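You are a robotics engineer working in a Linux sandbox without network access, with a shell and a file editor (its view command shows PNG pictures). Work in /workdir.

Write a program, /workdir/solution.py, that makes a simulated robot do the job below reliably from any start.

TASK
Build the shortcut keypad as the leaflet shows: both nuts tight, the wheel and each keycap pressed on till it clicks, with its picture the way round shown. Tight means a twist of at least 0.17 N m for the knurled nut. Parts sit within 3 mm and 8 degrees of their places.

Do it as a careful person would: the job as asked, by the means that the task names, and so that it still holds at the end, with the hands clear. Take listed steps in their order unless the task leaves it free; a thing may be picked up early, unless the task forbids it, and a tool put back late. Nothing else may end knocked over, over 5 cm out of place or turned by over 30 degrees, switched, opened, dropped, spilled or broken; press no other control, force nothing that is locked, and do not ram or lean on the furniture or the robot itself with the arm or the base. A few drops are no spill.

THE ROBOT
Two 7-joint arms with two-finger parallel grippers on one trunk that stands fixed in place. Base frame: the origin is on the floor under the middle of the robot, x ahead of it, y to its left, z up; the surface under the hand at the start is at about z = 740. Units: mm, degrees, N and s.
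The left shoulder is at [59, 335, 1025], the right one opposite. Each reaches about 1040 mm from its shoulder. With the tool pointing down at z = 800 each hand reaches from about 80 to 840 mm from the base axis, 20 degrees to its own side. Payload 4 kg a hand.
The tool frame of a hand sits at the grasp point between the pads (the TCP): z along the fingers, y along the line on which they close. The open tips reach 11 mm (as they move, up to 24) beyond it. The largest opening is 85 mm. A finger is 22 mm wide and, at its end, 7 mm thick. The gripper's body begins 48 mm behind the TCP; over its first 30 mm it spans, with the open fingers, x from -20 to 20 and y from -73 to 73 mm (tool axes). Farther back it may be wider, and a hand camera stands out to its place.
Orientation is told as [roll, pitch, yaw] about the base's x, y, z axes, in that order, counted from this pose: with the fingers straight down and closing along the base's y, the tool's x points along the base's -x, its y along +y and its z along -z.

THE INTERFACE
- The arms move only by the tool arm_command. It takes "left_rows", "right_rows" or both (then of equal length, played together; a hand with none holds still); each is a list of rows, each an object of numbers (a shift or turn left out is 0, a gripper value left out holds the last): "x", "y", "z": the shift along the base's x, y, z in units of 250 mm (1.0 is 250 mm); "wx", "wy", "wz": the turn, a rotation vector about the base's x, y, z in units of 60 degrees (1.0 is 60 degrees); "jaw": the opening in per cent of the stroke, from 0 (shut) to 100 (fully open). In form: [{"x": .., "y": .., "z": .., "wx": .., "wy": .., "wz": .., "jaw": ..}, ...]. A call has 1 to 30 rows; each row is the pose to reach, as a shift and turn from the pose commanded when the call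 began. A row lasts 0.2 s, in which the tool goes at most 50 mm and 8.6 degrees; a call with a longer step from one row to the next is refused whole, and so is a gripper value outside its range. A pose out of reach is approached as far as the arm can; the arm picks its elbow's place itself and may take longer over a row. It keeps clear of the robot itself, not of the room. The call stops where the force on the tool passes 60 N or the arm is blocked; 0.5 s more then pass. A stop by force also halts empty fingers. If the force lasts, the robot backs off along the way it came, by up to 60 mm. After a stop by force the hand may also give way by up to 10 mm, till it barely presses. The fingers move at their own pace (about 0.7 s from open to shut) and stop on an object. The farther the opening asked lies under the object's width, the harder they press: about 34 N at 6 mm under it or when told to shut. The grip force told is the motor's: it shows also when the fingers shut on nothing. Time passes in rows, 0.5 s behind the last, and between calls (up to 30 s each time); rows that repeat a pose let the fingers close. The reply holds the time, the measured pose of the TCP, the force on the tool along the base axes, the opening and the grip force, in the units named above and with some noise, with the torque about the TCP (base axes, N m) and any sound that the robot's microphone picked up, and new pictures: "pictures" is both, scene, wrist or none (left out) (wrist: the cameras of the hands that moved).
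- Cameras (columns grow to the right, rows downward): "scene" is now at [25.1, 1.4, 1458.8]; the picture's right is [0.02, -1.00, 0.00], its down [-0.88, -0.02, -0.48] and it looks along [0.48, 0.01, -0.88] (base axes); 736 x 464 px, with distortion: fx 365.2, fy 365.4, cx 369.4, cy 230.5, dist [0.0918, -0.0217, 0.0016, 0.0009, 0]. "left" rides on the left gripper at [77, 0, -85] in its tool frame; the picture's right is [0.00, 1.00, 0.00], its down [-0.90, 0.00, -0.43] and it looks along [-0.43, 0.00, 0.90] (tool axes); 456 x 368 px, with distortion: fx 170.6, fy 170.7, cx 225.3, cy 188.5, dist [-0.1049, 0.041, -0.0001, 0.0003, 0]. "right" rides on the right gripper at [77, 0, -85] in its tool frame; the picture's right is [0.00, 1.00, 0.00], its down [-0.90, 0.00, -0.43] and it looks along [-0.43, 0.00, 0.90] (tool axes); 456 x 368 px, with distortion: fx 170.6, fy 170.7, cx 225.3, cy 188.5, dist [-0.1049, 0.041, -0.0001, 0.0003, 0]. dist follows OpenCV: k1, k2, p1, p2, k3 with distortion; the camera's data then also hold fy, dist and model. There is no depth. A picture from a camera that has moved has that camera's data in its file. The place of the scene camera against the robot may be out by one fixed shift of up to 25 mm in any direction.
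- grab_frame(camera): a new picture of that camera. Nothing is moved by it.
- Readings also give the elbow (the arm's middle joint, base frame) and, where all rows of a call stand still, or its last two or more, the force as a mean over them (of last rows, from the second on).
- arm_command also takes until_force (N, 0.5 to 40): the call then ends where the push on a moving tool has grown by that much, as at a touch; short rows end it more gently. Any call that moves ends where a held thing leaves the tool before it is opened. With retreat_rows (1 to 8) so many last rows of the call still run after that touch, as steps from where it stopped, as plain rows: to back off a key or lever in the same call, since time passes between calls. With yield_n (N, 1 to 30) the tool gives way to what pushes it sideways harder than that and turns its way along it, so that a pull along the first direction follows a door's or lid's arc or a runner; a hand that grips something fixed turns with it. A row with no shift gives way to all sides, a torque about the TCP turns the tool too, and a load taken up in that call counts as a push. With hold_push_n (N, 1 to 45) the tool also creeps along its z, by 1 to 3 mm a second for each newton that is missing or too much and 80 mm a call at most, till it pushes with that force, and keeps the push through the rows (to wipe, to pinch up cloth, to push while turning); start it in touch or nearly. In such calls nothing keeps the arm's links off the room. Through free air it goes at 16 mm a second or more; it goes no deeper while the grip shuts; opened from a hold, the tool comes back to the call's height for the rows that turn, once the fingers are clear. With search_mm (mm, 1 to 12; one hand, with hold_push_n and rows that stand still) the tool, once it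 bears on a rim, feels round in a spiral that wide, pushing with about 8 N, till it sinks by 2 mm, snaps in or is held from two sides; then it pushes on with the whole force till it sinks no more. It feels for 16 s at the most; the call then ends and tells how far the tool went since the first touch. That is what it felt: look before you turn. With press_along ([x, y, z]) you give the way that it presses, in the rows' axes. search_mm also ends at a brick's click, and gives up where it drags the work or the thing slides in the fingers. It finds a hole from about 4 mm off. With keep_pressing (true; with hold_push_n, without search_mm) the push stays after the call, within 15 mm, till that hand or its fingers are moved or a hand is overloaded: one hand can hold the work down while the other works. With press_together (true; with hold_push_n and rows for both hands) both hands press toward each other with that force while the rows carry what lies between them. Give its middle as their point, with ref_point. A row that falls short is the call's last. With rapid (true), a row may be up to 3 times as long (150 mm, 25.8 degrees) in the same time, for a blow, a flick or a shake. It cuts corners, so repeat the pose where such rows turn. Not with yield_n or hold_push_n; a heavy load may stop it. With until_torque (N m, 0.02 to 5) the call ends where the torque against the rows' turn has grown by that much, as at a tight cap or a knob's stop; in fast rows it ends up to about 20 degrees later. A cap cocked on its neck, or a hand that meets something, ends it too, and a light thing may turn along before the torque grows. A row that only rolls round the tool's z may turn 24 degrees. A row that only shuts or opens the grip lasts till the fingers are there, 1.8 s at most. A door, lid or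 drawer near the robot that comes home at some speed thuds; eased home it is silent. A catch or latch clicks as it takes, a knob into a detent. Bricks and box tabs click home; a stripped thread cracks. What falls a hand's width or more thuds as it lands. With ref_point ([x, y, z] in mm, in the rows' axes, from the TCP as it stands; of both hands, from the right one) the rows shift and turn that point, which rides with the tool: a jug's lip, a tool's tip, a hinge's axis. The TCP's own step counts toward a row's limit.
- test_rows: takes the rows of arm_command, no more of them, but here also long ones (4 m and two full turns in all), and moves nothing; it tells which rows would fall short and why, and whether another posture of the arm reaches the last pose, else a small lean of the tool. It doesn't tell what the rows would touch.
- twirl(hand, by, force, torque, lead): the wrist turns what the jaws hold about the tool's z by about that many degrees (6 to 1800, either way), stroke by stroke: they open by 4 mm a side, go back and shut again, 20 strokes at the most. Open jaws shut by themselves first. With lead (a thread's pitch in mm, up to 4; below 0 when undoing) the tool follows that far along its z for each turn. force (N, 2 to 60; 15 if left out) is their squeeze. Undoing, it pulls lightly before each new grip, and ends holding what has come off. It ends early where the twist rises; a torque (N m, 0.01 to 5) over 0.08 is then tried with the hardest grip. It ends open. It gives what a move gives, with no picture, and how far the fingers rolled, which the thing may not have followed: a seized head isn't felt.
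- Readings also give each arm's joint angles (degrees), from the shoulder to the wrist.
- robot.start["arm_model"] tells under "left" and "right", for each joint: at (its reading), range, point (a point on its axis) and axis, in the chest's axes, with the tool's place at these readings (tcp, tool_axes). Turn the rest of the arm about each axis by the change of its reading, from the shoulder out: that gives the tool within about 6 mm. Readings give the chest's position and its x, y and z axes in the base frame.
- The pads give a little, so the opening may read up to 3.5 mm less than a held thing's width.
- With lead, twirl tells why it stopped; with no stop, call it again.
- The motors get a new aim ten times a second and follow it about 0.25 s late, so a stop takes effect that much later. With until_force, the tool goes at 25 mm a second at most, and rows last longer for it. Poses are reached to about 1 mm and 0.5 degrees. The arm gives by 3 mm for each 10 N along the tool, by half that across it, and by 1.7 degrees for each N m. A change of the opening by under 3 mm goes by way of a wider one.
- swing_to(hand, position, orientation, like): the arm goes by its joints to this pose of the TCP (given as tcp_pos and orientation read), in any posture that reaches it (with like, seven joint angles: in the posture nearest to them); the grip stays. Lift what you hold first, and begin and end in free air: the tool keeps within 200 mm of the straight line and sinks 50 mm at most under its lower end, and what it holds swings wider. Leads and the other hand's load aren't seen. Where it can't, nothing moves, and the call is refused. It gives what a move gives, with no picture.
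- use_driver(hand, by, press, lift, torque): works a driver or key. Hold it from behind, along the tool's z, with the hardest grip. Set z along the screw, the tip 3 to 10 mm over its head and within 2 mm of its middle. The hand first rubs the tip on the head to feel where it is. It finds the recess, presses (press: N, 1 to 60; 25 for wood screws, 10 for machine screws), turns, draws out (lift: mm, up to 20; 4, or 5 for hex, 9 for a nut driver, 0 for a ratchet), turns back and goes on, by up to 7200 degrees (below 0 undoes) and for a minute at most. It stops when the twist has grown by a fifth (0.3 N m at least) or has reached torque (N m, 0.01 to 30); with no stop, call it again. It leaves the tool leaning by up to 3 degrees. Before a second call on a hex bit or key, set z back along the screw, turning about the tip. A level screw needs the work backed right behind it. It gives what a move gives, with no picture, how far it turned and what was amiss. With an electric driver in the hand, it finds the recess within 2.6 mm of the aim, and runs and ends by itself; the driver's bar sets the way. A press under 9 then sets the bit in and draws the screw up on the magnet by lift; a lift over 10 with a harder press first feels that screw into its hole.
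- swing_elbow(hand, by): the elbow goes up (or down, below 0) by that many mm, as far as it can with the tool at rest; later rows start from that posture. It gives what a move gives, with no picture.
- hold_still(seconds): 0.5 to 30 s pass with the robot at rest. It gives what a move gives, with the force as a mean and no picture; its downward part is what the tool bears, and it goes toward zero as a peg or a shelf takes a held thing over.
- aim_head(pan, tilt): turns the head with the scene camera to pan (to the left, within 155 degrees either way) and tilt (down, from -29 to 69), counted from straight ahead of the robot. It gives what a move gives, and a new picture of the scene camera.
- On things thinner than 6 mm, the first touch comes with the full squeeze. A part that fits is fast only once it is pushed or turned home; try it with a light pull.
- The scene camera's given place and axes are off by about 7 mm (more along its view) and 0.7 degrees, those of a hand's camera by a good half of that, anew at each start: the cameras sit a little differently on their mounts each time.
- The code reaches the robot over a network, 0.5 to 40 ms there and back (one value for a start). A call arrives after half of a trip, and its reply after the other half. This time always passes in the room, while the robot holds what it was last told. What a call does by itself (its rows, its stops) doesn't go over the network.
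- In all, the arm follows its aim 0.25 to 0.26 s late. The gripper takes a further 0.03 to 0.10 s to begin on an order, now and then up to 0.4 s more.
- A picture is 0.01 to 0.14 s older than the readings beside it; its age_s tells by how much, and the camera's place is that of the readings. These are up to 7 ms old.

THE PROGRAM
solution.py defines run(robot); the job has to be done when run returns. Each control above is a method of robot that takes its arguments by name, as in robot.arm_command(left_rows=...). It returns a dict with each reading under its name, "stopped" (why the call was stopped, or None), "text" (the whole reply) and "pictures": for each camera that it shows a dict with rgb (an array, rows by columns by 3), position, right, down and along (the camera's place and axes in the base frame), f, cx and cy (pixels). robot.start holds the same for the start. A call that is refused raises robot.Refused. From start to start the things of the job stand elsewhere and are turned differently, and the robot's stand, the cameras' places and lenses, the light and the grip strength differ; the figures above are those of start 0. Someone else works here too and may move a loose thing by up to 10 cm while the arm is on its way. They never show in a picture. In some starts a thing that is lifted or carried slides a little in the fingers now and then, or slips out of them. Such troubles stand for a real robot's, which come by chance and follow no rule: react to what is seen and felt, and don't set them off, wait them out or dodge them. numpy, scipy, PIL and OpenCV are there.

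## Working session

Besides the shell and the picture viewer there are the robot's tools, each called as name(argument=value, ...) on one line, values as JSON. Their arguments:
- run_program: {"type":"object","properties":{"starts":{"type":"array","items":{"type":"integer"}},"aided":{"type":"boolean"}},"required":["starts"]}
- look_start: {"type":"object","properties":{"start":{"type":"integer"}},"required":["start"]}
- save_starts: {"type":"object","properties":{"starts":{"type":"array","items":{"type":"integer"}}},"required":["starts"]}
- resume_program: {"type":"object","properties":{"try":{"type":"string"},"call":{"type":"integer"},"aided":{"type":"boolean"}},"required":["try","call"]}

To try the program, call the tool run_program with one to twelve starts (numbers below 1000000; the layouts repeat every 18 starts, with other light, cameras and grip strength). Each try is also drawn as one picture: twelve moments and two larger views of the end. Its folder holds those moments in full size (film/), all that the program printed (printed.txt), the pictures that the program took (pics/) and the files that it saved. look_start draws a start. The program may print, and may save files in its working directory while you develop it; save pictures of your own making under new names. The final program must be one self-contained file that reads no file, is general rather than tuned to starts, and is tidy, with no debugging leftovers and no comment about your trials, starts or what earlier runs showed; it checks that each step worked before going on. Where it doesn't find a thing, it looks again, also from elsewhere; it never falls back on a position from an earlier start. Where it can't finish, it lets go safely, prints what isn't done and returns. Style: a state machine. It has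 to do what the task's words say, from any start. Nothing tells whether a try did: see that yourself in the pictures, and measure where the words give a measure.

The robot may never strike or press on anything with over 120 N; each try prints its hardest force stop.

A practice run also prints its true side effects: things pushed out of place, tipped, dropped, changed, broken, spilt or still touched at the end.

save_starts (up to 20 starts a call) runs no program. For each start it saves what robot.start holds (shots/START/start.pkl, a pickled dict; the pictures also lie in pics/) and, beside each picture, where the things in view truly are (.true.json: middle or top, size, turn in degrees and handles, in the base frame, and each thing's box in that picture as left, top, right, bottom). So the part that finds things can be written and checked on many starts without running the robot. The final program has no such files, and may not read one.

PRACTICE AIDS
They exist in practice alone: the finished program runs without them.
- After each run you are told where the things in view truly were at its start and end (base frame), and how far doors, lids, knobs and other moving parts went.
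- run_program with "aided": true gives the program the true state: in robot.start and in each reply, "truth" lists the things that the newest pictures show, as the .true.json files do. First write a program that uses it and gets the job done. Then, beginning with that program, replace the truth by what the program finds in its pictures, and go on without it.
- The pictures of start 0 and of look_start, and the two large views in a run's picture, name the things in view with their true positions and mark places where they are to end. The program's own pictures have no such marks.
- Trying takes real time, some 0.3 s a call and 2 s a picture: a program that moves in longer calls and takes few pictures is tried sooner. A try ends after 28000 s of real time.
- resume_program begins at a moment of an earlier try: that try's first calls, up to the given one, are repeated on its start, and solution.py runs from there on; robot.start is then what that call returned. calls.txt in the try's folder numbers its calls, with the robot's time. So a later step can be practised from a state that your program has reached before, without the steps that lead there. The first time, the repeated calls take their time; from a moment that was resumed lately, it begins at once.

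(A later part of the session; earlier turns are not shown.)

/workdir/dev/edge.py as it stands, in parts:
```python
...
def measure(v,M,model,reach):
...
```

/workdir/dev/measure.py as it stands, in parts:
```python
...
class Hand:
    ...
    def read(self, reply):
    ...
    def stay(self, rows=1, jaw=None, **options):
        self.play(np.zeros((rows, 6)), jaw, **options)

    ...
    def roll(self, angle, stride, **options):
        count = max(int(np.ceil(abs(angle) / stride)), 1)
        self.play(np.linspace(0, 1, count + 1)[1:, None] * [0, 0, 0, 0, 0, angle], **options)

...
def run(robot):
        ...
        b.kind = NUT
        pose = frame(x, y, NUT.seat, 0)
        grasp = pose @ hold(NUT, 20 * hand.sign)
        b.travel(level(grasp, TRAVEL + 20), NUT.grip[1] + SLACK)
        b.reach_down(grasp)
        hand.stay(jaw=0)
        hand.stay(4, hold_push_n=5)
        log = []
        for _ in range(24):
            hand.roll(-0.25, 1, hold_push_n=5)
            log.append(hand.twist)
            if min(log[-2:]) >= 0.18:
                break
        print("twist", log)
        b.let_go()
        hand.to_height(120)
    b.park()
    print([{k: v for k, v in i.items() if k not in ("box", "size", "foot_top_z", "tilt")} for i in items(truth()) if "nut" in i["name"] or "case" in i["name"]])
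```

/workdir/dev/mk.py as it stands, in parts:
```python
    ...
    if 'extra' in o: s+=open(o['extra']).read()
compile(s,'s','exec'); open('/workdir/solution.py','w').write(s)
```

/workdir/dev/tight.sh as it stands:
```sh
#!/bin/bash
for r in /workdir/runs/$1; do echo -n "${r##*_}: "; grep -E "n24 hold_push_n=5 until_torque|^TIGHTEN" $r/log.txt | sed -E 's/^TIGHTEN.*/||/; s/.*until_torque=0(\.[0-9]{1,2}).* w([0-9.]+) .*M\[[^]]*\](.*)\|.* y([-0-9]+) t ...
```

resume_program(try="059_start171", call=620, aided=true)

```text
start 171: the program ran to its end; ended at 1105 s after 68 calls; force stops 0; side effects: none; picture: runs/060_start171/film.png
truly, at the start (base frame, mm): keypad case middle [486.0, 79.0, 761.0], turned 46.0 degrees; flat battery middle [272.0, 112.0, 746.0], turned 85.0 degrees; switch board middle [412.0, 285.0, 751.0], turned -99.0 degrees; key plate middle [562.0, 312.0, 744.0], turned -89.0 degrees; knurled nut middle [708.0, 309.0, 748.0], turned 5.0 degrees; knurled nut middle [326.0, 292.0, 748.0], turned -117.0 degrees; red keycap middle [429.0, -80.0, 746.0], turned 70.0 degrees; green keycap middle [497.0, -44.0, 746.0], turned 60.0 degrees; yellow keycap middle [359.0, -140.0, 746.0], turned -159.0 degrees; blue keycap middle [383.0, -84.0, 746.0], turned -108.0 degrees; white keycap middle [641.0, -210.0, 746.0], turned 126.0 degrees; black keycap middle [303.0, -97.0, 746.0], turned -83.0 degrees; orange keycap middle [350.0, -270.0, 746.0], turned 11.0 degrees; purple keycap middle [505.0, -117.0, 746.0], turned -180.0 degrees; keypad wheel middle [451.0, -249.0, 748.0], turned 29.0 degrees; pastels middle [498.0, -500.0, 750.0], turned -84.0 degrees
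truly, at the end (base frame, mm): keypad case middle [485.0, 80.0, 761.0], turned 46.0 degrees; flat battery middle [485.0, 81.0, 752.0], turned 46.0 degrees; switch board middle [485.0, 80.0, 770.0], turned -134.0 degrees; key plate middle [485.0, 81.0, 765.0], turned -134.0 degrees; knurled nut middle [543.0, 141.0, 777.0], turned 119.0 degrees; knurled nut middle [428.0, 20.0, 777.0], turned 148.0 degrees; red keycap middle [532.0, 105.0, 779.0], turned -133.0 degrees; green keycap middle [516.0, 88.0, 779.0], turned -134.0 degrees; yellow keycap middle [500.0, 72.0, 779.0], turned -133.0 degrees; blue keycap middle [484.0, 55.0, 779.0], turned -133.0 degrees; white keycap middle [507.0, 128.0, 779.0], turned -134.0 degrees; black keycap middle [491.0, 112.0, 779.0], turned -133.0 degrees; orange keycap middle [475.0, 95.0, 779.0], turned -134.0 degrees; purple keycap middle [460.0, 78.0, 779.0], turned -133.0 degrees; keypad wheel middle [451.0, 45.0, 779.0], turned -44.0 degrees; putty eraser middle [398.0, -510.0, 749.0], turned -98.0 degrees
[{'name': 'keypad case', 'centre': [485.0, 80.0, 761.0], 'yaw': 46.0}, {'name': 'knurled nut', 'centre': [543.0, 140.0, 777.0], 'yaw': 120.0}, {'name': 'knurled nut', 'centre': [427.0, 20.0, 777.0], 'yaw': 148.0}]
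twist [-0.04, 0.02, 0.06, 0.05, 0.09, 0.03, 0.1, 0.09, 0.07, 0.07, 0.09, 0.05, 0.1, 0.13, 0.18, 0.17, 0.09, 0.13, 0.1, 0.1, 0.15, 0.12, 0.12, 0.17]
twist [-0.05, 0.12, 0.07, 0.09, 0.11, 0.07, 0.11, 0.07, 0.03, 0.08, 0.08, 0.06, 0.12, 0.05, 0.11, 0.07, 0.1, 0.1, 0.05, 0.11, 0.18, 0.13, 0.12, 0.09]
[{'name': 'keypad case', 'centre': [485.0, 80.0, 761.0], 'yaw': 46.0}, {'name': 'knurled nut', 'centre': [543.0, 141.0, 777.0], 'yaw': 119.0}, {'name': 'knurled nut', 'centre': [428.0, 20.0, 777.0], 'yaw': 148.0}]
```

```bash
cd /workdir; python3 - <<'EOF'
s = open('dev/measure.py').read()
a = s.index("        for _ in range(24):\n            hand.roll(-0.25")
b = s.index('        print("twist", log)')
s = s[:a] + '''        for _ in range(12):
            hand.roll(-1.5, 0.5, hold_push_n=5)
            r = [hand.twist]
            for _ in range(7):
                hand.stay()
                r.append(hand.twist)
            log.append((round(float(hand.yaw), 1), round(float(np.mean(r)), 3)))
            if np.mean(r) >= 0.175:
                break
''' + s[b:]
open('dev/measure.py', 'w').write(s); open('solution.py', 'w').write(s)
EOF
bash dev/tight.sh '058*' | cut -c1-250
```

```text
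start148: .20:-138:g27T .2:-138:g27T .23:-141:g27T .25:-144:g27T || .19:164:g27T .21:161:g27T .24:157:g27T .25:157:g27T || top69.1 top69.1 
start149: .19:83:g33T .2:82:g33T .24:77:g33T .27:75:g33T || .19:33:g32T .22:28:g32T .22:28:g33T .26:25:g33T || top69.1 top69.3 
start150: .19:164:g30T .2:163:g30T .22:162:g30T .25:158:g29T || .19:132:g30T .20:130:g30T .22:129:g29T .27:125:g30T || top69.2 top69.2 
start151: .20:-142:g27T .24:-145:g28T .23:-146:g28T .25:-147:g28- || .19:138:g28T .24:133:g27T .25:132:g27T .27:130:g27T || top69.1 top69.2 
start152: .2:147:g37T .2:146:g37T .22:145:g37T .25:141:g37T || .19:31:g37T .2:28:g37T .22:27:g37T .25:26:g37T || top69.2 top69.1 
start153: .20:126:g43T .23:125:g42T .22:124:g44T .25:120:g43T || .20:166:g43T .21:165:g42T .22:163:g43T .25:160:g43T || top69.1 top69.2 
start154: .19:31:g30T .21:28:g30T .22:24:g30T .25:23:g30- || .19:13:g30T .2:8:g30T .25:7:g30T .25:5:g30- || top69.3 top69.2 
start155: .21:-25:g21T .21:-26:g21T .22:-27:g21T .25:-29:g21- || .19:-110:g21T .2:-111:g21T .23:-114:g21T .27:-116:g21- || top69.1 top69.2 
start156: .19:118:g34T .2:117:g33T .22:117:g34T .25:114:g34T || .20:96:g34T .22:92:g33T .23:91:g33T .29:87:g34- || top69.1 top69.2 
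start157: .19:-176:g23- .20:-179:g23T .22:-180:g22T .25:177:g23T || .2:168:g23T .2:167:g23T .24:164:g23T .28:161:g22T || top69.2 top69.1 
start158: .20:153:g36T .22:152:g35T .22:150:g36T .26:147:g36T || .19:-45:g36T .2:-46:g36T .22:-47:g36T .26:-50:g36T || top69.2 top69.2 
start159: .21:169:g37T .2:168:g36T .23:168:g37T .25:164:g37T || .19:17:g37T .2:16:g37T .22:12:g37T .25:11:g37T || top69.0 top69.1 
```

resume_program(try="059_start171", call=620, aided=true)

```text
start 171: the program ran to its end; ended at 1223 s after 213 calls; force stops 0; side effects: none; picture: runs/061_start171/film.png
truly, at the start (base frame, mm): keypad case middle [486.0, 79.0, 761.0], turned 46.0 degrees; flat battery middle [272.0, 112.0, 746.0], turned 85.0 degrees; switch board middle [412.0, 285.0, 751.0], turned -99.0 degrees; key plate middle [562.0, 312.0, 744.0], turned -89.0 degrees; knurled nut middle [708.0, 309.0, 748.0], turned 5.0 degrees; knurled nut middle [326.0, 292.0, 748.0], turned -117.0 degrees; red keycap middle [429.0, -80.0, 746.0], turned 70.0 degrees; green keycap middle [497.0, -44.0, 746.0], turned 60.0 degrees; yellow keycap middle [359.0, -140.0, 746.0], turned -159.0 degrees; blue keycap middle [383.0, -84.0, 746.0], turned -108.0 degrees; white keycap middle [641.0, -210.0, 746.0], turned 126.0 degrees; black keycap middle [303.0, -97.0, 746.0], turned -83.0 degrees; orange keycap middle [350.0, -270.0, 746.0], turned 11.0 degrees; purple keycap middle [505.0, -117.0, 746.0], turned -180.0 degrees; keypad wheel middle [451.0, -249.0, 748.0], turned 29.0 degrees; pastels middle [498.0, -500.0, 750.0], turned -84.0 degrees
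truly, at the end (base frame, mm): keypad case middle [486.0, 80.0, 761.0], turned 46.0 degrees; switch board middle [485.0, 80.0, 770.0], turned -134.0 degrees; key plate middle [485.0, 80.0, 765.0], turned -134.0 degrees; knurled nut middle [543.0, 140.0, 777.0], turned 111.0 degrees; knurled nut middle [428.0, 20.0, 777.0], turned 140.0 degrees; red keycap middle [532.0, 104.0, 779.0], turned -134.0 degrees; green keycap middle [516.0, 88.0, 779.0], turned -134.0 degrees; yellow keycap middle [500.0, 71.0, 779.0], turned -134.0 degrees; blue keycap middle [484.0, 54.0, 779.0], turned -134.0 degrees; white keycap middle [508.0, 128.0, 779.0], turned -134.0 degrees; black keycap middle [492.0, 111.0, 779.0], turned -134.0 degrees; orange keycap middle [476.0, 95.0, 779.0], turned -135.0 degrees; purple keycap middle [460.0, 78.0, 779.0], turned -133.0 degrees; keypad wheel middle [451.0, 45.0, 779.0], turned -45.0 degrees; putty eraser middle [398.0, -510.0, 749.0], turned -98.0 degrees; pastels middle [498.0, -500.0, 750.0], turned -84.0 degrees
[{'name': 'keypad case', 'centre': [485.0, 80.0, 761.0], 'yaw': 46.0}, {'name': 'knurled nut', 'centre': [543.0, 140.0, 777.0], 'yaw': 120.0}, {'name': 'knurled nut', 'centre': [427.0, 20.0, 777.0], 'yaw': 148.0}]
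twist [(18.7, 0.039), (17.1, 0.068), (15.4, 0.065), (14.1, 0.066), (12.6, 0.07), (11.2, 0.138), (9.6, 0.105), (8.3, 0.082), (6.7, 0.098), (5.3, 0.116), (3.5, 0.121), (2.3, 0.128)]
twist [(18.8, 0.059), (17.4, 0.026), (15.9, 0.048), (14.3, 0.065), (12.9, 0.095), (11.3, 0.061), (9.8, 0.12), (8.3, 0.116), (7.0, 0.115), (5.2, 0.098), (3.8, 0.141), (2.1, 0.129)]
[{'name': 'keypad case', 'centre': [486.0, 80.0, 761.0], 'yaw': 46.0}, {'name': 'knurled nut', 'centre': [543.0, 140.0, 777.0], 'yaw': 111.0}, {'name': 'knurled nut', 'centre': [428.0, 20.0, 777.0], 'yaw': 140.0}]
```

```bash
cd /workdir; ls dev | tr '\n' ' '; echo; grep -n -E "^(START_NUT|FEEL_NUT)" runs/058_start152/log.txt; awk '/^START_NUT/{c++} c==1' runs/058_start152/log.txt | awk '/^FEEL_NUT/{exit} {print}' | cut -c1-230 | tail -62
```

```text
collect.py collect2.py data.py e1.py e10.py e11.py e12.py e13.py e14.py e15.py e2.py e3.py e4.py e5.py e6.py e7.py e8.py e9.py e_.py ed.py edge.py exp.py final_049.py geo.py hooks.py icon.py inhand.py lg.sh m_bat.png m_end.png measure.py mk.py mkexp.py mont.py mont59.py mounts.pkl old par.pkl par2.pkl sb.sh shots.py solution_final_059.py src src_024 src_028 src_033 src_037 src_046 src_049 src_059 st.sh t.py t2.py t3.py t4.py t5.py t6.py taim.py tcal.py tcal2.py tchk.py tfalse.py tfind.py thaul.py theld.py tight.sh tkey.py tkey2.py tlay.py top.pkl top2.pkl tpat.py tplan.py treach.py tspots.py tsurvey.py ttilt.py ttop.py ttop2.py x1.py x10.py x2.py x3.py x4.py x5.py x6.py x7.py x8.py x9.py y1.py y2.py y3.py 
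188:START_NUT done=3 #160 t271 nut left turn=90 part(347.8 63.7 34.6 y-85.3) keypad(430.6 70.5 0.0 y5.0) cpu0.0
296:FEEL_NUT done=3 #257 t454 nut left turn=90 part(347.8 63.7 29.4 y-85.3) keypad(430.6 70.5 0.0 y5.0) cpu0.0
333:START_NUT done=4 #289 t504 nut right turn=180 part(513.3 77.1 34.8 y-174.9) keypad(430.3 70.5 0.0 y4.7) cpu0.0
440:FEEL_NUT done=4 #385 t696 nut right turn=180 part(513.3 77.1 28.8 y-174.9) keypad(430.3 70.5 0.0 y4.7) cpu0.0
    #200 t364 l n1 hold_push_n=3 -> 347.7 64.2 58.3 y-33.4 w22.1 F[-1.0, -0.1, 4.8] M[-0.02, 0.03, 0.0]   | nut [  0.3  -0.2 -19.3] y72 tilt0 g37
    #201 t365 l n1 jaw=31 -> 347.7 64.2 58.4 y-33.4 w31.1 F[0.7, 0.2, 0.3] M[0.03, 0.0, -0.03]   
    #202 t370 l n12 -> 347.6 63.1 56.8 y-137.9 w31.1 F[-0.4, 0.3, 0.3] M[0.02, -0.01, -0.02]   
    #203 t370 l n2 -> 348.2 63.8 59.3 y-138.5 w31.1 F[0.5, -0.1, 0.0] M[0.01, -0.02, -0.01]   
    #204 t371 l n1 jaw=0 -> 347.5 63.9 59.4 y-138.5 w23.0 F[-2.1, 0.2, 1.1] M[0.0, -0.02, 0.01]   | nut [  0.5   0.1 -20.4] y72 tilt0 g37
    #205 t372 l n2 hold_push_n=5 -> 347.5 63.9 59.4 y-138.5 w23.0 F[-4.1, 1.6, 7.5] M[0.05, 0.07, -0.02]   | nut [  0.5   0.1 -20.4] y72 tilt0 g36
    #206 t380 l n29 hold_push_n=5 until_torque=0.13 -> 348.0 63.7 59.0 y-33.3 w23.0 F[-0.8, 0.5, 4.5] M[0.05, 0.01, -0.04]   | nut [  0.    0.3 -21. ] y177 tilt0 g37
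RUN_DOWN done=3 #206 t380 nut left turn=90 part(347.8 63.7 30.1 y-85.3) keypad(430.6 70.5 0.0 y5.0) cpu0.0
    #207 t380 l n1 hold_push_n=3 -> 348.0 63.7 59.0 y-33.3 w23.0 F[-1.6, 0.8, 4.9] M[0.01, -0.01, 0.02]   | nut [  0.    0.3 -21. ] y177 tilt0 g37
    #208 t382 l n1 jaw=32 -> 348.0 63.7 59.0 y-33.3 w32.1 F[-0.1, -0.1, 0.4] M[-0.01, 0.0, -0.01]   
    #209 t386 l n12 -> 347.8 63.5 57.8 y-138.2 w32.1 F[0.9, 0.2, 0.3] M[-0.01, 0.01, 0.01]   
    #210 t386 l n1 -> 347.9 63.7 59.2 y-138.3 w32.1 F[-0.5, -0.1, 0.2] M[-0.01, 0.03, 0.0]   
    #211 t387 l n1 jaw=0 -> 347.9 63.8 59.3 y-138.3 w22.3 F[0.4, 1.3, 1.0] M[0.03, -0.01, -0.01]   | nut [  0.1   0.2 -21.3] y177 tilt0 g37
    #212 t388 l n2 hold_push_n=5 -> 347.9 63.8 59.3 y-138.3 w22.3 F[-1.2, 1.6, 7.5] M[0.08, 0.04, 0.0]   | nut [  0.1   0.2 -21.3] y177 tilt0 g37
    #213 t396 l n29 hold_push_n=5 until_torque=0.13 -> 348.0 63.5 58.9 y-33.4 w22.3 F[-0.4, 0.2, 4.6] M[0.01, 0.11, 0.01]   | nut [  0.    0.5 -21.9] y-78 tilt0 g37
RUN_DOWN done=3 #213 t396 nut left turn=90 part(347.8 63.7 29.7 y-85.3) keypad(430.6 70.5 0.0 y5.0) cpu0.0
    #214 t396 l n1 hold_push_n=3 -> 348.0 63.5 58.9 y-33.4 w22.3 F[-2.1, 0.2, 5.3] M[0.04, 0.03, -0.02]   | nut [  0.    0.5 -21.9] y-78 tilt0 g37
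    #215 t398 l n1 jaw=31 -> 347.9 63.6 58.8 y-33.4 w31.0 F[0.7, 0.3, -0.7] M[0.0, 0.02, -0.01]   
    #216 t402 l n12 -> 349.0 63.7 57.7 y-137.8 w31.0 F[0.5, 0.7, -0.5] M[-0.02, 0.03, -0.04]   
    #217 t402 l n1 -> 348.7 63.1 58.7 y-138.4 w31.0 F[0.1, -0.7, 0.0] M[0.0, -0.03, 0.01]   
    #218 t403 l n1 jaw=0 -> 347.9 63.0 59.1 y-138.5 w22.7 F[-2.7, 0.5, 0.3] M[0.05, 0.04, -0.02]   | nut [  0.1   0.  -22.1] y-78 tilt0 g37
    #219 t404 l n2 hold_push_n=5 -> 347.9 63.0 59.1 y-138.5 w22.7 F[-3.3, 0.6, 3.8] M[0.07, 0.07, 0.01]   | nut [  0.1   0.  -22.1] y-78 tilt0 g36
    #220 t409 l n29 hold_push_n=5 until_torque=0.13 -> 348.1 62.5 58.8 y95.6 w22.7 F[0.6, -0.5, 0.2] M[-0.01, 0.11, -0.01] eft hand): the torque grew by the amount aske  | nut [ -0.1   0.5 -21.8] y157 tilt0 g36
RUN_DOWN done=3 #220 t409 nut left turn=90 part(347.8 63.7 29.4 y-85.3) keypad(430.6 70.5 0.0 y5.0) cpu0.0
    #221 t410 l n1 jaw=32 -> 348.1 62.5 58.8 y95.6 w31.8 F[0.0, -0.2, -0.2] M[0.0, -0.01, 0.03]   
    #222 t412 l n6 -> 348.1 63.0 58.7 y-138.4 w31.5 F[0.7, 0.1, -0.4] M[0.04, -0.01, 0.01]   
    #223 t413 l n1 -> 348.3 64.1 57.4 y-137.9 w31.5 F[0.3, 0.0, -0.5] M[0.04, 0.0, -0.01]   
    #224 t414 l n1 jaw=0 -> 348.7 63.9 57.6 y-137.9 w22.9 F[1.8, -0.8, 0.5] M[-0.01, 0.02, 0.01]   | nut [ -0.7  -0.9 -20.6] y156 tilt0 g37
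    #225 t415 l n1 hold_push_n=5 -> 348.7 63.9 57.6 y-137.9 w22.9 F[3.4, -0.7, 2.1] M[0.01, -0.01, 0.01]   | nut [ -0.7  -0.9 -20.6] y156 tilt0 g36
    #226 t416 l n1 hold_push_n=5 -> 348.7 63.9 57.6 y-137.9 w22.9 F[1.3, -0.3, 4.1] M[-0.01, -0.03, -0.01]   | nut [ -0.7  -0.9 -20.6] y156 tilt0 g37
    #227 t416 l n1 hold_push_n=5 -> 348.7 63.9 57.6 y-137.9 w22.9 F[2.1, 0.2, 4.7] M[0.03, -0.03, -0.03]   | nut [ -0.7  -0.9 -20.6] y156 tilt0 g36
    #228 t421 l n24 hold_push_n=5 until_torque=0.2 -> 348.6 63.8 57.5 y-146.7 w22.9 F[0.4, -0.9, -0.3] M[-0.01, -0.1, -0.07] eft hand): the torque grew by the amount aske  | nut [ -0.6  -0.8 -20.5] y147 tilt0 g37
    #229 t422 l n1 jaw=32 -> 348.6 63.9 57.5 y-146.7 w32.0 F[0.7, 0.4, 1.1] M[0.03, 0.04, 0.0]   
    #230 t422 l n1 -> 348.6 63.7 57.6 y-145.0 w32.0 F[0.2, 0.4, -0.1] M[-0.02, 0.01, -0.02]   
    #231 t423 l n1 -> 348.6 63.7 57.6 y-145.1 w32.0 F[-0.2, 0.0, -0.5] M[-0.02, -0.01, 0.02]   
    #232 t424 l n1 jaw=0 -> 348.6 63.9 57.7 y-145.0 w22.9 F[-0.1, 1.4, 1.1] M[0.03, 0.06, 0.02]   | nut [ -0.6   0.1 -20.7] y147 tilt0 g36
    #233 t425 l n1 hold_push_n=5 -> 348.6 63.9 57.7 y-145.0 w22.9 F[-1.0, 0.5, 4.5] M[0.08, 0.09, 0.02]   | nut [ -0.6   0.1 -20.7] y147 tilt0 g36
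    #234 t426 l n1 hold_push_n=5 -> 348.6 63.9 57.7 y-145.0 w22.9 F[-1.1, 0.2, 5.2] M[0.05, 0.01, 0.03]   | nut [ -0.6   0.1 -20.7] y147 tilt0 g37
    #235 t426 l n1 hold_push_n=5 -> 348.6 63.9 57.7 y-145.0 w22.9 F[-1.2, 0.0, 5.4] M[0.06, 0.13, 0.01]   | nut [ -0.6   0.1 -20.7] y147 tilt0 g36
    #236 t428 l n24 hold_push_n=5 until_torque=0.2 -> 348.6 63.9 57.7 y-146.6 w22.9 F[0.0, 0.9, -0.6] M[0.02, 0.08, -0.03] eft hand): the torque grew by the amount aske  | nut [ -0.6   0.1 -20.7] y146 tilt0 g37
    #237 t428 l n1 jaw=32 -> 348.6 63.8 57.7 y-146.6 w31.7 F[-0.2, 0.1, 0.9] M[0.02, 0.01, -0.01]   
    #238 t429 l n1 -> 348.3 63.7 57.5 y-151.9 w31.7 F[-0.1, -0.3, -0.3] M[-0.03, 0.01, 0.02]   
    #239 t430 l n1 -> 348.3 63.7 57.6 y-151.9 w31.7 F[-0.4, -0.2, 0.4] M[0.03, -0.05, 0.04]   
    #240 t431 l n1 jaw=0 -> 348.4 63.7 57.6 y-152.4 w22.8 F[0.6, -1.4, 0.3] M[0.03, 0.03, 0.0]   | nut [ -0.4   0.3 -20.6] y146 tilt0 g37
    #241 t432 l n1 hold_push_n=5 -> 348.4 63.7 57.6 y-152.4 w22.8 F[-0.6, 1.1, 5.6] M[0.04, -0.04, 0.03]   | nut [ -0.4   0.3 -20.6] y146 tilt0 g36
    #242 t433 l n1 hold_push_n=5 -> 348.4 63.7 57.6 y-152.4 w22.8 F[-1.1, 1.1, 5.2] M[0.08, 0.03, 0.0]   | nut [ -0.4   0.3 -20.6] y146 tilt0 g36
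    #243 t433 l n1 hold_push_n=5 -> 348.4 63.7 57.6 y-152.4 w22.8 F[-0.3, 1.0, 4.0] M[0.03, 0.07, -0.01]   | nut [ -0.4   0.3 -20.6] y146 tilt0 g37
    #244 t434 l n24 hold_push_n=5 until_torque=0.22 -> 348.4 63.7 57.6 y-153.5 w22.8 F[0.5, -0.6, -0.9] M[0.02, 0.01, -0.1] eft hand): the torque grew by the amount aske  | nut [ -0.4   0.3 -20.6] y145 tilt0 g37
    #245 t435 l n1 jaw=32 -> 348.4 63.7 57.6 y-153.4 w31.6 F[-0.7, -0.2, -0.1] M[-0.02, -0.01, 0.02]   
    #246 t436 l n1 -> 348.2 63.7 57.5 y-158.7 w31.6 F[0.1, -0.5, -0.3] M[0.03, -0.03, 0.01]   
    #247 t437 l n1 -> 348.2 63.7 57.6 y-159.2 w31.6 F[0.7, 0.0, -0.3] M[-0.01, -0.01, 0.0]   
    #248 t438 l n1 jaw=0 -> 347.4 63.5 57.4 y-159.2 w23.0 F[-0.7, -1.7, 0.1] M[-0.03, 0.0, 0.0]   | nut [  0.6   0.5 -20.4] y145 tilt0 g37
    #249 t439 l n1 hold_push_n=5 -> 347.4 63.6 57.4 y-159.2 w23.0 F[-1.6, -2.0, 5.2] M[0.05, 0.04, 0.01]   | nut [  0.6   0.4 -20.4] y145 tilt0 g37
    #250 t439 l n1 hold_push_n=5 -> 347.4 63.6 57.4 y-159.2 w23.0 F[-2.1, -2.0, 4.9] M[0.07, 0.01, 0.04]   | nut [  0.6   0.4 -20.4] y145 tilt0 g36
    #251 t440 l n1 hold_push_n=5 -> 347.4 63.6 57.4 y-159.2 w23.0 F[-1.6, -2.2, 4.5] M[0.04, -0.03, 0.05]   | nut [  0.6   0.4 -20.4] y145 tilt0 g37
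    #252 t446 l n24 hold_push_n=5 until_torque=0.25 -> 348.7 64.1 57.1 y-175.4 w22.4 F[0.4, -0.2, 0.0] M[-0.03, -0.03, -0.1] eft hand): the torque grew by the amount aske  | nut [ -0.7  -0.1 -20.1] y141 tilt0 g37
    #253 t447 l n1 jaw=31 -> 348.8 64.2 57.0 y-175.2 w31.2 F[-0.5, 0.5, 0.0] M[0.05, -0.02, -0.01]   
TIGHTEN done=3 #253 t447 nut left turn=90 part(347.8 63.7 29.4 y-85.3) keypad(430.6 70.5 0.0 y5.0) cpu0.1
    #254 t448 l n2 -> 348.5 63.9 86.6 y-175.2 w31.2 F[-0.8, -0.5, 0.6] M[0.0, -0.04, 0.04]   
    #255 t450 l n1 jaw=12 -> 348.4 64.0 86.6 y-175.2 w12.3 F[-0.3, -0.3, -0.1] M[0.01, 0.03, -0.01]   
    #256 t453 l n15 until_force=3 -> 349.3 63.8 69.2 y-175.2 w12.3 F[-0.1, -0.3, 0.4] M[0.03, 0.01, -0.01]  as was asked; the commanded pose now lies on  
    #257 t454 l n1 -> 348.9 63.8 87.0 y-175.2 w12.3 F[1.3, 0.0, -0.4] M[0.0, 0.01, -0.03]   
```

```bash
cd /workdir; grep -l "twirl" dev/*.py runs/*/solution.py | head; echo; for r in $(grep -l "until_torque\|twirl" runs/00*/solution.py runs/01[0-3]*/solution.py); do d=$(dirname $r); echo "$d $(wc -l < $d/printed.txt) $(wc -l < $r)"; done; cat dev/hooks.py | head -80
```

```text
runs/006_start0/solution.py
runs/010_start0/solution.py
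runs/016_start0/solution.py
runs/035_start39/solution.py

runs/006_start0 66 86
runs/008_start0 57 206
runs/009_start0 62 221
runs/010_start0 53 204


# ======== development hooks
import pickle as _pk, time as _tm, traceback as _tb
_SHORT={'keypad case':'case','flat battery':'battery','switch board':'board','key plate':'plate','knurled nut':'nut','keypad wheel':'wheel','keypad leaflet':'leaflet'}
class Spy:
    def __init__(s,r,log): s.r=r; s.start=r.start; s.Refused=r.Refused; s.log=log; s.n=0; s.last=r.start; s.t=0
    def __getattr__(s,n):
        def f(**k):
            s.n+=1
            r=s.last=getattr(s.r,n)(**k); s.t=r.get('time_s',s.t)
            if n=='arm_command':
                d='left' if 'left_rows' in k else 'right'; rows=k[d+'_rows']; p=r[d+'_tcp_pos']
                heard=[l for l in r['text'].splitlines() if l.startswith('heard')]
                print('    #%d t%.0f %s n%d %s-> %.1f %.1f %.1f y%.1f w%.1f F%s M%s %s %s'%(s.n,s.t,d[0],len(rows),''.join('%s=%s '%(a,b) for a,b in k.items() if 'rows' not in a)+('jaw=%.0f '%(rows[0]['jaw']*.85) if 'jaw' in rows[0] else ''),p[0],p[1],p[2]-740,r[d+'_orientation'][2],r[d+'_grip_width'],r[d+'_force'],r[d+'_ft_torque'],(r['stopped'] or '')[-90:-45],heard or ''),s.near(p) if r[d+'_grasp_force']>5 else '',file=s.log)
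            if n=='swing_to': print('    #%d SWING'%s.n,k,file=s.log); print('SWING',s.n)
            if n=='aim_head':
                print('    joints',np.round(r['left_joint angles']),np.round(r['right_joint angles']),file=s.log)
                pic=r['pictures']['scene']; _pk.dump(dict(pic=pic,truth=r.get('truth'),done=len(s.b.fitted),keypad=s.b.keypad,shift=s.b.head_shift),open('s%03d.pkl'%s.n,'wb'))
            return r
        return f
    def near(s,p):
        T=s.last.get('truth') or []
        if not T: return ''
        t=min(T,key=lambda t:norm(np.array(t['centre'])-p+[0,0,15]))
        return '| %s %s y%.0f tilt%s g%.0f'%(_SHORT.get(t['name'],t['name'].split()[0]),(np.array(t['centre'])-p).round(1),t['yaw'],t['tilt'],max(s.last['left_grasp_force'],s.last['right_grasp_force']))
def run(robot):
    np.set_printoptions(precision=1,suppress=True,linewidth=200)
    log=open('log.txt','w',1); spy=Spy(robot,log)
    if RESUME: spy.start=robot.hold_still(seconds=.5)
    b=spy.b=Build(spy); cur=['']
    look=Hand.look
    def look2(h):
        v=look(h)
        _pk.dump(dict(pic=v.picture,pose=h.pose,opening=h.opening,mount=h.mount,side=h.side,truth=spy.last.get('truth'),done=len(b.fitted),kind=b.kind and b.kind.name,held=b.held,keypad=b.keypad,part=b.pose,state=cur[0]),open('v%03d_%s.pkl'%(spy.n,cur[0]),'wb'))
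        return v
    Hand.look=look2
    play=Hand.play; ml=open('miss.txt','w',1)
    def play2(h,steps,*a,**k):
        want=h.aim+np.array(steps)[-1,:3]; play(h,steps,*a,**k)
        st=norm(np.diff(np.array(steps)[:,:3],axis=0,prepend=0),axis=1)[-1]
        print(spy.n,h.sign,'%.2f'%st,int('until_force' in k),int(bool(h.stopped) or 'hold_push_n' in k),*(h.pose[:3,3]-want).round(2),*h.pose[:3,3],round(h.yaw,1),file=ml)
    Hand.play=play2
    def P(p): return 'None' if p is None else '(%.1f %.1f %.1f y%.1f)'%(*p[:3,3],heading(p))
    def wrapstate(name):
        f=getattr(b,name)
        def g():
            cur[0]=name; t=_tm.process_time()
            if name=='survey':
                _pk.dump(dict(done=len(b.fitted),keypad=b.keypad,shift=b.head_shift,mounts=[(h.mount,h.calibrated) for h in b.hands]),open('b%03d.pkl'%spy.n,'wb'))
                if len(b.fitted)>=STOP: return None
            try: return f()
            except Setback as e: print('SETBACK',e,file=log); raise
            finally: print('%s done=%d #%d t%.0f %s %s turn=%s part%s keypad%s cpu%.1f'%(name.upper(),len(b.fitted),spy.n,spy.t,b.kind and b.kind.name,b.hand.side,'/'.join(str(a) for i,a in enumerate(b.grip) if i==0 or any(b.grip[i:])),P(b.pose),P(b.keypad),_tm.process_time()-t),file=log)
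        setattr(b,name,g)
    for n in 'survey choose calibrate search aim grasp set_aside drag carry insert lay_down press start_nut run_down tighten check recover inspect retry rejoin feel_nut'.split():
        if hasattr(b,n): wrapstate(n)
    if RESUME:
        b.fitted=STEPS[:RESUME['done']]; b.keypad=RESUME['keypad']; b.head_shift=RESUME['shift']; b.model=keypad_after(b.fitted)
        for h,(m,c) in zip(b.hands,RESUME['mounts']): h.mount,h.calibrated=m,c
        for h in b.hands:
            if h.pose[2,3]<85: b.hand=h; b.mishap=level(h.pose,0)@frame(yaw=90)
    try: b.run()
    except Exception: _tb.print_exc(file=log); print(_tb.format_exc()[-800:])
```

```bash
cd /workdir; tail -32 runs/010_start0/solution.py | cut -c1-200; cut -c1-210 runs/010_start0/printed.txt | tail -53; echo ------; tail -28 runs/009_start0/solution.py | cut -c1-200;  cut -c1-200 runs/009_start0/printed.txt | tail -40
```

```text
    return join(r),[box(0,0,190,58,0,8),box(-83,0,24,24,8,30)]+[box(*k,10,10,8,14) for k in K]
def look(A,case,yaw,name):
    mv(A,at(case,0,0,90)+rz(yaw)@[40,0,0],yaw,jaw=60); r=A.shot(name)
    print([(t['name'],t['centre'],t['yaw'],t['tilt'],t['foot_top_z']) for t in r['truth'] if t['centre'][2]>760 and t['centre'][2]<800])
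    par=dict(HE,plate=case.copy(),platez=20.6)
    bundle([(load(name+'.pkl'),A.side,'plate')],dict(plate=plate),par,['plate','platez'],[6,4,3,2,1.5])
    return par['plate']
def roll(A,deg,step,tag,dz=0,**kw):
    n=int(np.ceil(abs(deg)/step))
    A.take(A.r.arm_command(**{A.side+'_rows':[dict(wz=deg*i/n/60,z=dz*i/n/250) for i in range(1,n+1)]},**kw)); brief(A,tag)
    y=A.last[A.side+'_orientation'][2]; A.yaw+=deg/2; A.yaw+=(y-A.yaw+180)%360-180; A.sync()
def tr(A,name):
    r=A.shot(name); print([(t['name'][:8],t['centre'],t['yaw'],t['tilt'],t['foot_top_z']) for t in r['truth'] if t['centre'][2]>760 and t['centre'][2]<800 and t['name'] not in('switch board','key plat
def tt(A): print('      ',[(t['name'][:8],t['centre'],t['yaw']) for t in A.last['truth'] if t['centre'][2]>760 and t['centre'][2]<800 and t['name'] not in('switch board','key plate')])
def run(robot):
    L=Arm(robot,'left'); A=Arm(robot,'right'); L.yaw=-4; A.yaw=-30
    case=np.array([498.98, -82.04, -4.46])
    for k in range(3):
        roll(L,240,23,'back')
        fine(L,at(case,-83,0,24+31.5),236)
        still(L,'grip',jaw=20.5)
        roll(L,-230,20,'roll',until_torque=0.1)
        if L.last['stopped']: break
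        still(L,jaw=32)
    tr(L,'n0')
    roll(L,200,23,'back'); fine(L,at(case,-83,0,24+31),L.yaw); still(L,'grip',jaw=0)
    for k in range(16):
        mv(L,L.cp,L.yaw-6,'step'); tt(L)
    tr(L,'n1')
    still(L,jaw=32)
    L.take(robot.twirl(hand='left',by=60,force=15,torque=0.22,lead=1.0)); brief(L,'twirl'); tr(L,'n2')
    L.take(robot.twirl(hand='left',by=60,force=15,torque=0.3,lead=1.0)); brief(L,'twirl'); tr(L,'n3')
back t 219.7 [415.5 -74.4 801. ] [-0.8, -0.7, -123.8] F [0.1, 0.6, -0.2] M [-0.01, -0.01, -0.01] w 34.6 0.0  []
   fine err 6 [-0.33  0.19  0.1 ]
grip t 225.9 [415.5 -76.3 795.8] [-0.1, -0.1, -124.5] F [-1.7, 0.1, 0.8] M [-0.02, 0.01, 0.02] w 22.8 8.5  []
roll t 229.4 [415.5 -75.8 795.2] [-0.1, 0.0, 5.5] F [-1.0, 0.3, 0.1] M [-0.02, -0.03, 0.02] w 22.8 8.9  []
back t 235.1 [415.7 -75.1 796.1] [0.0, -0.1, -114.4] F [-0.2, -0.5, -1.3] M [-0.01, -0.01, 0.01] w 32.6 0.0  []
   fine err 0 [-0.03 -0.31 -0.2 ]
grip t 237.0 [415.7 -75.6 795.3] [0.0, -0.1, -123.9] F [-1.6, 0.5, 0.0] M [0.0, 0.01, -0.02] w 22.4 6.2  []
roll t 240.5 [415.7 -75.4 795.2] [0.0, -0.1, 6.1] F [-1.7, 0.9, 0.7] M [0.03, 0.01, -0.02] w 22.4 5.1  []
back t 245.5 [416.3 -76.2 795.6] [0.2, 0.3, -113.8] F [0.1, 0.6, 0.5] M [-0.04, 0.02, 0.03] w 31.7 0.0  []
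   fine err 1 [0.37 0.09 0.4 ]
grip t 248.2 [416.2 -75.8 796. ] [0.1, -0.3, -123.9] F [0.3, 0.0, 0.5] M [-0.04, 0.0, 0.01] w 22.9 10.0  []
roll t 252.8 [415.6 -75.4 795.3] [-0.1, 0.0, 5.8] F [-0.3, 0.5, 0.2] M [0.02, -0.05, 0.03] w 22.9 8.8  []
[('keypad c', [497.0, -83.0, 761.0], -5.0, 0, [740.0, 782.0]), ('knurled ', [415.0, -76.0, 777.0], -115.0, 0, [769.0, 785.0])]
back t 257.6 [415.  -76.3 795.6] [0.0, -0.2, -154.1] F [0.3, -0.2, 0.7] M [-0.02, 0.03, -0.03] w 32.5 0.1  []
   fine err 1 [ 0.07 -0.11 -0.6 ]
grip t 260.1 [416.2 -75.5 794.5] [-0.1, -0.2, -154.3] F [-0.5, 1.5, 0.3] M [-0.02, -0.03, 0.02] w 22.5 34.2  []
step t 260.9 [416.2 -75.6 794.5] [-0.1, -0.2, -160.1] F [0.3, -0.5, 0.4] M [0.01, -0.02, 0.0] w 22.5 33.5  []
       [('keypad c', [497.0, -83.0, 761.0], -5.0), ('knurled ', [415.0, -76.0, 777.0], -121.0)]
step t 261.6 [416.2 -75.8 794.4] [-0.1, -0.2, -166.0] F [1.0, -1.0, 0.3] M [0.03, -0.02, 0.0] w 22.5 34.0  []
       [('keypad c', [497.0, -83.0, 761.0], -5.0), ('knurled ', [415.0, -76.0, 777.0], -127.0)]
step t 262.3 [416.4 -75.1 794.4] [-0.1, -0.1, -172.1] F [0.5, -1.2, 0.4] M [-0.03, -0.04, 0.04] w 22.5 33.3  []
       [('keypad c', [497.0, -83.0, 761.0], -5.0), ('knurled ', [415.0, -75.0, 777.0], -133.0)]
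step t 263.1 [416.4 -75.3 794.4] [-0.1, -0.1, -178.3] F [0.4, 3.3, 0.7] M [-0.02, -0.03, 0.02] w 22.5 33.1  []
       [('keypad c', [497.0, -83.0, 761.0], -5.0), ('knurled ', [415.0, -75.0, 777.0], -139.0)]
step t 263.8 [416.1 -75.7 794.2] [-0.1, -0.1, 176.0] F [0.2, 0.6, -0.6] M [0.01, 0.06, 0.01] w 22.5 34.0  []
       [('keypad c', [497.0, -83.0, 761.0], -5.0), ('knurled ', [415.0, -76.0, 777.0], -145.0)]
step t 264.5 [416.1 -75.9 794.2] [-0.1, -0.1, 169.9] F [-2.5, 0.5, 0.1] M [0.0, -0.02, 0.03] w 22.5 34.0  []
       [('keypad c', [497.0, -83.0, 761.0], -5.0), ('knurled ', [415.0, -76.0, 777.0], -151.0)]
step t 265.2 [416.1 -76.  794.2] [-0.1, -0.1, 164.0] F [-0.7, -0.9, 0.9] M [0.0, 0.06, 0.05] w 22.5 33.7  []
       [('keypad c', [497.0, -83.0, 761.0], -5.0), ('knurled ', [415.0, -76.0, 777.0], -156.0)]
step t 266.0 [416.  -76.1 794.1] [-0.1, -0.1, 158.1] F [-0.1, 0.7, -0.2] M [-0.02, 0.01, 0.08] w 22.5 34.3  []
       [('keypad c', [497.0, -83.0, 761.0], -5.0), ('knurled ', [415.0, -76.0, 777.0], -162.0)]
step t 266.7 [416.1 -75.3 794. ] [-0.1, -0.1, 152.0] F [-1.1, -0.6, 1.9] M [-0.03, -0.02, 0.09] w 22.5 34.0  []
       [('keypad c', [497.0, -83.0, 761.0], -6.0), ('knurled ', [415.0, -75.0, 777.0], -167.0)]
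step t 267.4 [416.  -75.5 793.8] [-0.1, 0.0, 146.1] F [0.2, 0.1, 1.3] M [-0.01, -0.04, 0.21] w 22.5 33.8  []
       [('keypad c', [497.0, -83.0, 761.0], -6.0), ('knurled ', [415.0, -75.0, 777.0], -171.0)]
step t 268.1 [416.  -75.5 793.9] [-0.1, 0.0, 140.2] F [-0.3, -0.8, -0.3] M [0.03, 0.01, 0.15] w 22.1 34.0  []
       [('keypad c', [497.0, -83.0, 761.0], -6.0), ('knurled ', [415.0, -74.0, 777.0], -175.0)]
step t 268.9 [416.1 -74.9 793.7] [-0.2, 0.0, 134.2] F [-0.7, 0.1, 0.3] M [-0.02, -0.04, 0.18] w 22.1 33.8  []
       [('keypad c', [498.0, -83.0, 761.0], -6.0), ('knurled ', [415.0, -74.0, 777.0], -180.0)]
step t 269.6 [416.6 -75.8 793.6] [-0.2, 0.0, 128.1] F [-0.1, 1.0, 0.6] M [0.04, 0.13, 0.15] w 22.3 34.0  []
       [('keypad c', [497.0, -91.0, 761.0], -12.0), ('knurled ', [416.0, -75.0, 777.0], 174.0)]
step t 271.1 [416.6 -75.6 793.9] [-0.1, -0.1, 122.0] F [-0.2, 0.4, -0.6] M [-0.07, -0.01, 0.01] w 22.3 33.8  []
       [('keypad c', [496.0, -96.0, 761.0], -16.0), ('knurled ', [416.0, -74.0, 777.0], 169.0)]
step t 271.8 [416.7 -75.4 793.8] [-0.1, -0.1, 115.9] F [-0.6, 0.8, 0.2] M [-0.05, 0.01, 0.07] w 22.3 34.1  []
       [('keypad c', [493.0, -103.0, 761.0], -21.0), ('knurled ', [416.0, -74.0, 777.0], 163.0)]
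step t 272.6 [416.7 -76.1 794. ] [0.1, 0.2, 110.1] F [1.4, 0.8, 0.5] M [-0.01, 0.04, 0.12] w 22.3 33.8  []
       [('keypad c', [491.0, -110.0, 761.0], -25.0), ('knurled ', [416.0, -75.0, 777.0], 158.0)]
[('keypad c', [491.0, -110.0, 761.0], -25.0, 0, [740.0, 782.0]), ('knurled ', [416.0, -75.0, 777.0], 158.0, 0, [769.0, 785.0])]
twirl t 286.6 [418.2 -75.5 793.6] [0.1, 0.1, 89.4] F [-0.2, -0.5, 0.0] M [-0.02, 0.0, -0.01] w 34.1 0.1 the twist at the wrist rose to the torque asked for ['fingers rolled: 17.0', 'strokes: 2', 'stopped: the t
[('keypad c', [474.0, -135.0, 761.0], -47.0, 0, [740.0, 782.0]), ('knurled ', [417.0, -74.0, 777.0], 134.0, 0, [769.0, 785.0])]
twirl t 294.1 [417.4 -76.2 793.7] [0.2, 0.0, 29.4] F [0.4, -0.2, -0.6] M [0.0, 0.02, 0.04] w 33.3 0.1  ['fingers rolled: 60.0', 'strokes: 1']
[('keypad c', [402.0, -157.0, 761.0], -102.0, 0, [740.0, 782.0]), ('knurled ', [419.0, -75.0, 777.0], 78.0, 0, [769.0, 785.0])]
------
        if L.last['stopped']: break
        still(L,jaw=32)
    tr(L,'n0')
    for k in range(8):
        if L.yaw<60:
            still(L,jaw=32); roll(L,200,23,'back'); fine(L,at(case,-83,0,24+34),L.yaw)
        still(L,'grip',jaw=0)
        try: roll(L,-60,3,'pushroll',until_torque=0.2,hold_push_n=15)
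        except robot.Refused as e: print(e); break
        if L.last['stopped']: break
    L.take(robot.hold_still(seconds=1)); brief(L,'held')
    still(L,'open',jaw=32); tr(L,'n9')
    mv(L,L.cp+[0,0,30],L.yaw)
    case=look(L,case,120,'a')
    def cap(name,src,gy,slot,cy,err,h=1.5,top=39.5,w=18,**kw):
        mv(L,at(src,0,0,85),gy,jaw=w+10)
        fine(L,at(src,0,0,24+h),gy)
        still(L,name+' grip',jaw=0); L.shot(name+'_grip')
        mv(L,at(src,0,0,85),gy); mv(L,at(case,*slot,85),cy)
        fine(L,at(case,slot[0]+err,slot[1],24+h+top),cy,'over'); L.shot(name+'_over')
        for f in kw.pop('fs'): still(L,f'push{f}',hold=7,hold_push_n=f,**kw)
        still(L,'open',jaw=w+4); tr(L,name+'_done')
        mv(L,L.cp+[0,0,30],cy)
    cap('white',np.array([423.47,63.39,80.64]),80.64,(-50,-17),case[2]+180,0,fs=[3,8,14,20,28])
    cap('black',np.array([542.6,-9.13,-55.54]),124.46,(-27,-17),case[2]+180,0,fs=[25],search_mm=3)
    cap('green',np.array([359.03,-97.88,-152.25]),207.75,(-27,17),case[2]+180,2,fs=[25],search_mm=3)
    cap('wheel',np.array([369.2,80.5,0]),176,(49,0),case[2]+180,0,h=4,top=43,w=22,fs=[3,8,14,20,28])
    case=look(L,case,120,'b')
{'plate': [498.42, -82.72, -4.76], 'platez': 20.84}
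   fine err 5 [ 0.13  0.01 -0.3 ]
white grip t 284.4 [423.7  63.  765.4] [-0.2, 0.3, 80.4] F [-0.1, -0.6, 0.4] M [0.02, -0.01, -0.01] w 17.8 33.8  []
   fine err 2 [-0.38 -0.09  0.3 ]
over t 290.6 [446.8 -95.6 805.3] [-0.1, 0.4, 175.0] F [0.6, -1.1, -0.2] M [0.01, 0.01, 0.0] w 17.8 33.9  []
push3 t 292.8 [447.1 -95.4 799.4] [-0.1, 0.4, 175.0] F [0.4, -0.5, 2.8] M [0.03, 0.03, 0.0] w 17.8 34.0  []
push8 t 294.9 [447.7 -95.7 799.1] [0.1, 0.0, 175.6] F [-0.5, 0.6, 6.6] M [0.0, 0.01, 0.03] w 17.8 34.0  []
push14 t 297.0 [447.3 -95.5 798. ] [0.2, 0.0, 175.2] F [-3.5, 2.1, 14.4] M [0.12, 0.12, 0.04] w 17.8 33.8  ['heard: snap']
push20 t 299.1 [447.3 -95.7 798. ] [-0.2, 0.1, 175.3] F [-3.2, 3.7, 19.5] M [0.1, 0.08, 0.05] w 17.8 33.6  []
push28 t 301.3 [447.3 -95.7 797.9] [0.1, 0.1, 175.3] F [-5.8, 4.9, 27.3] M [0.13, 0.17, -0.01] w 17.8 34.1  []
open t 302.9 [447.5 -96.3 792.7] [-0.6, -0.1, 175.4] F [-1.7, 3.2, 17.5] M [0.33, -0.02, 0.07] w 22.7 2.4  []
[('keypad c', [498.0, -82.0, 761.0], -5.0, 0, [740.0, 782.0]), ('knurled ', [415.0, -74.0, 777.0], -171.0, 0, [769.0, 785.0]), ('white ke', [447.0, -95.0, 779.0], 175.0, 0, [773.0, 785.0])]
   fine err 7 [-0.3  -0.27  0.5 ]
black grip t 314.2 [542.3  -9.4 766. ] [-0.5, 0.3, 124.6] F [0.0, -0.5, 0.6] M [0.03, 0.03, 0.01] w 18.0 33.8  []
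   fine err 2 [ 0.3  -0.08  0.4 ]
over t 319.4 [470.4 -97.5 805.4] [-0.2, 0.3, 175.4] F [0.0, -1.0, -0.4] M [-0.02, -0.03, -0.03] w 18.0 33.1  []
push25 t 326.4 [473.6 -97.8 798.8] [-0.3, 0.0, 175.2] F [-0.3, 0.2, 0.8] M [-0.03, -0.05, 0.01] w 18.0 33.0 stopped in row 8 (left hand): it sank and bears again, or is held from two sides; the comman
open t 327.7 [473.7 -97.7 798.9] [0.2, 0.1, 175.2] F [0.7, 0.3, 0.1] M [-0.02, -0.01, -0.03] w 22.1 0.1  []
[('keypad c', [502.0, -83.0, 761.0], -5.0, 0, [740.0, 782.0]), ('knurled ', [419.0, -75.0, 777.0], -171.0, 0, [769.0, 785.0]), ('white ke', [451.0, -96.0, 779.0], 175.0, 0, [773.0, 785.0]), ('black ke
   fine err 7 [-0.53  0.28  0.5 ]
green grip t 337.6 [358.5 -97.6 766. ] [0.3, 0.1, -152.1] F [1.0, 0.3, 0.5] M [0.0, -0.01, -0.03] w 18.1 33.7  []
   fine err 7 [-0.11  0.    0.5 ]
over t 347.2 [474.8 -63.7 805.5] [0.0, 0.2, 175.7] F [0.0, -0.1, 0.7] M [-0.04, -0.03, -0.03] w 18.1 34.2  []
push25 t 353.8 [476.  -63.5 798.4] [0.3, -0.2, 175.4] F [0.6, 0.1, -0.6] M [0.0, -0.07, -0.02] w 18.1 33.6 stopped in row 8 (left hand): it sank and bears again, or is held from two sides; the command
open t 355.1 [476.  -63.5 798.3] [0.3, -0.2, 175.4] F [0.5, -0.8, -0.2] M [0.02, -0.05, 0.04] w 22.6 0.1  []
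[('keypad c', [501.0, -83.0, 761.0], -5.0, 0, [740.0, 782.0]), ('knurled ', [419.0, -75.0, 777.0], -171.0, 0, [769.0, 785.0]), ('green ke', [476.0, -64.0, 779.0], 175.0, 0, [773.0, 785.0]), ('white ke
   fine err 0 [0.  0.  0.2]
wheel grip t 360.5 [369.3  80.5 769.3] [-0.2, -0.1, 175.8] F [-0.2, -0.5, 0.1] M [-0.03, 0.04, -0.01] w 21.4 33.6  []
   fine err 1 [-0.15  0.28  0.  ]
over t 365.0 [547.1 -86.5 811. ] [0.2, -0.2, 175.3] F [0.1, 0.4, -1.0] M [0.01, 0.05, -0.02] w 21.4 33.5  []
push3 t 367.1 [547.5 -86.7 810.4] [0.2, -0.1, 175.3] F [-1.4, 0.1, 3.6] M [0.02, 0.02, 0.0] w 21.4 33.6  []
push8 t 369.3 [547.5 -87.  810.3] [-0.1, 0.2, 175.3] F [-0.5, 0.2, 8.5] M [0.0, -0.04, 0.0] w 21.4 34.0  []
push14 t 371.4 [548.3 -86.6 799.5] [-0.2, 0.0, 175.4] F [-0.7, 2.3, 8.6] M [0.04, 0.03, 0.02] w 21.4 33.6  ['heard: snap']
push20 t 373.5 [548.4 -86.6 799.5] [0.0, -0.1, 175.0] F [-1.6, 4.1, 17.7] M [0.11, 0.04, 0.03] w 21.4 33.7  []
push28 t 375.7 [549.1 -86.5 793.3] [0.2, 0.4, 175.1] F [-2.8, 5.7, 26.8] M [0.19, 0.12, -0.02] w 21.5 33.8  []
open t 377.4 [549.9 -89.  792.7] [0.0, 0.0, 175.3] F [-3.6, 2.6, 25.4] M [0.16, 0.18, 0.01] w 27.2 3.3  []
[('keypad c', [499.0, -82.0, 761.0], -5.0, 0, [740.0, 782.0]), ('knurled ', [416.0, -75.0, 777.0], -170.0, 0, [769.0, 785.0]), ('green ke', [474.0, -63.0, 779.0], 176.0, 0, [773.0, 785.0]), ('white ke
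[('keypad case', [499.0, -82.0, 761.0], -5.0, 0, [740.0, 782.0]), ('switch board', [499.0, -82.0, 770.0], -5.0, 0, [759.0, 781.0]), ('key plate', [499.0, -82.0, 765.0], -5.0, 0, [761.0, 769.0]), ('knu
mad [0.08] [416]
{'plate': [499.13, -81.83, -4.59], 'platez': 20.94}
```

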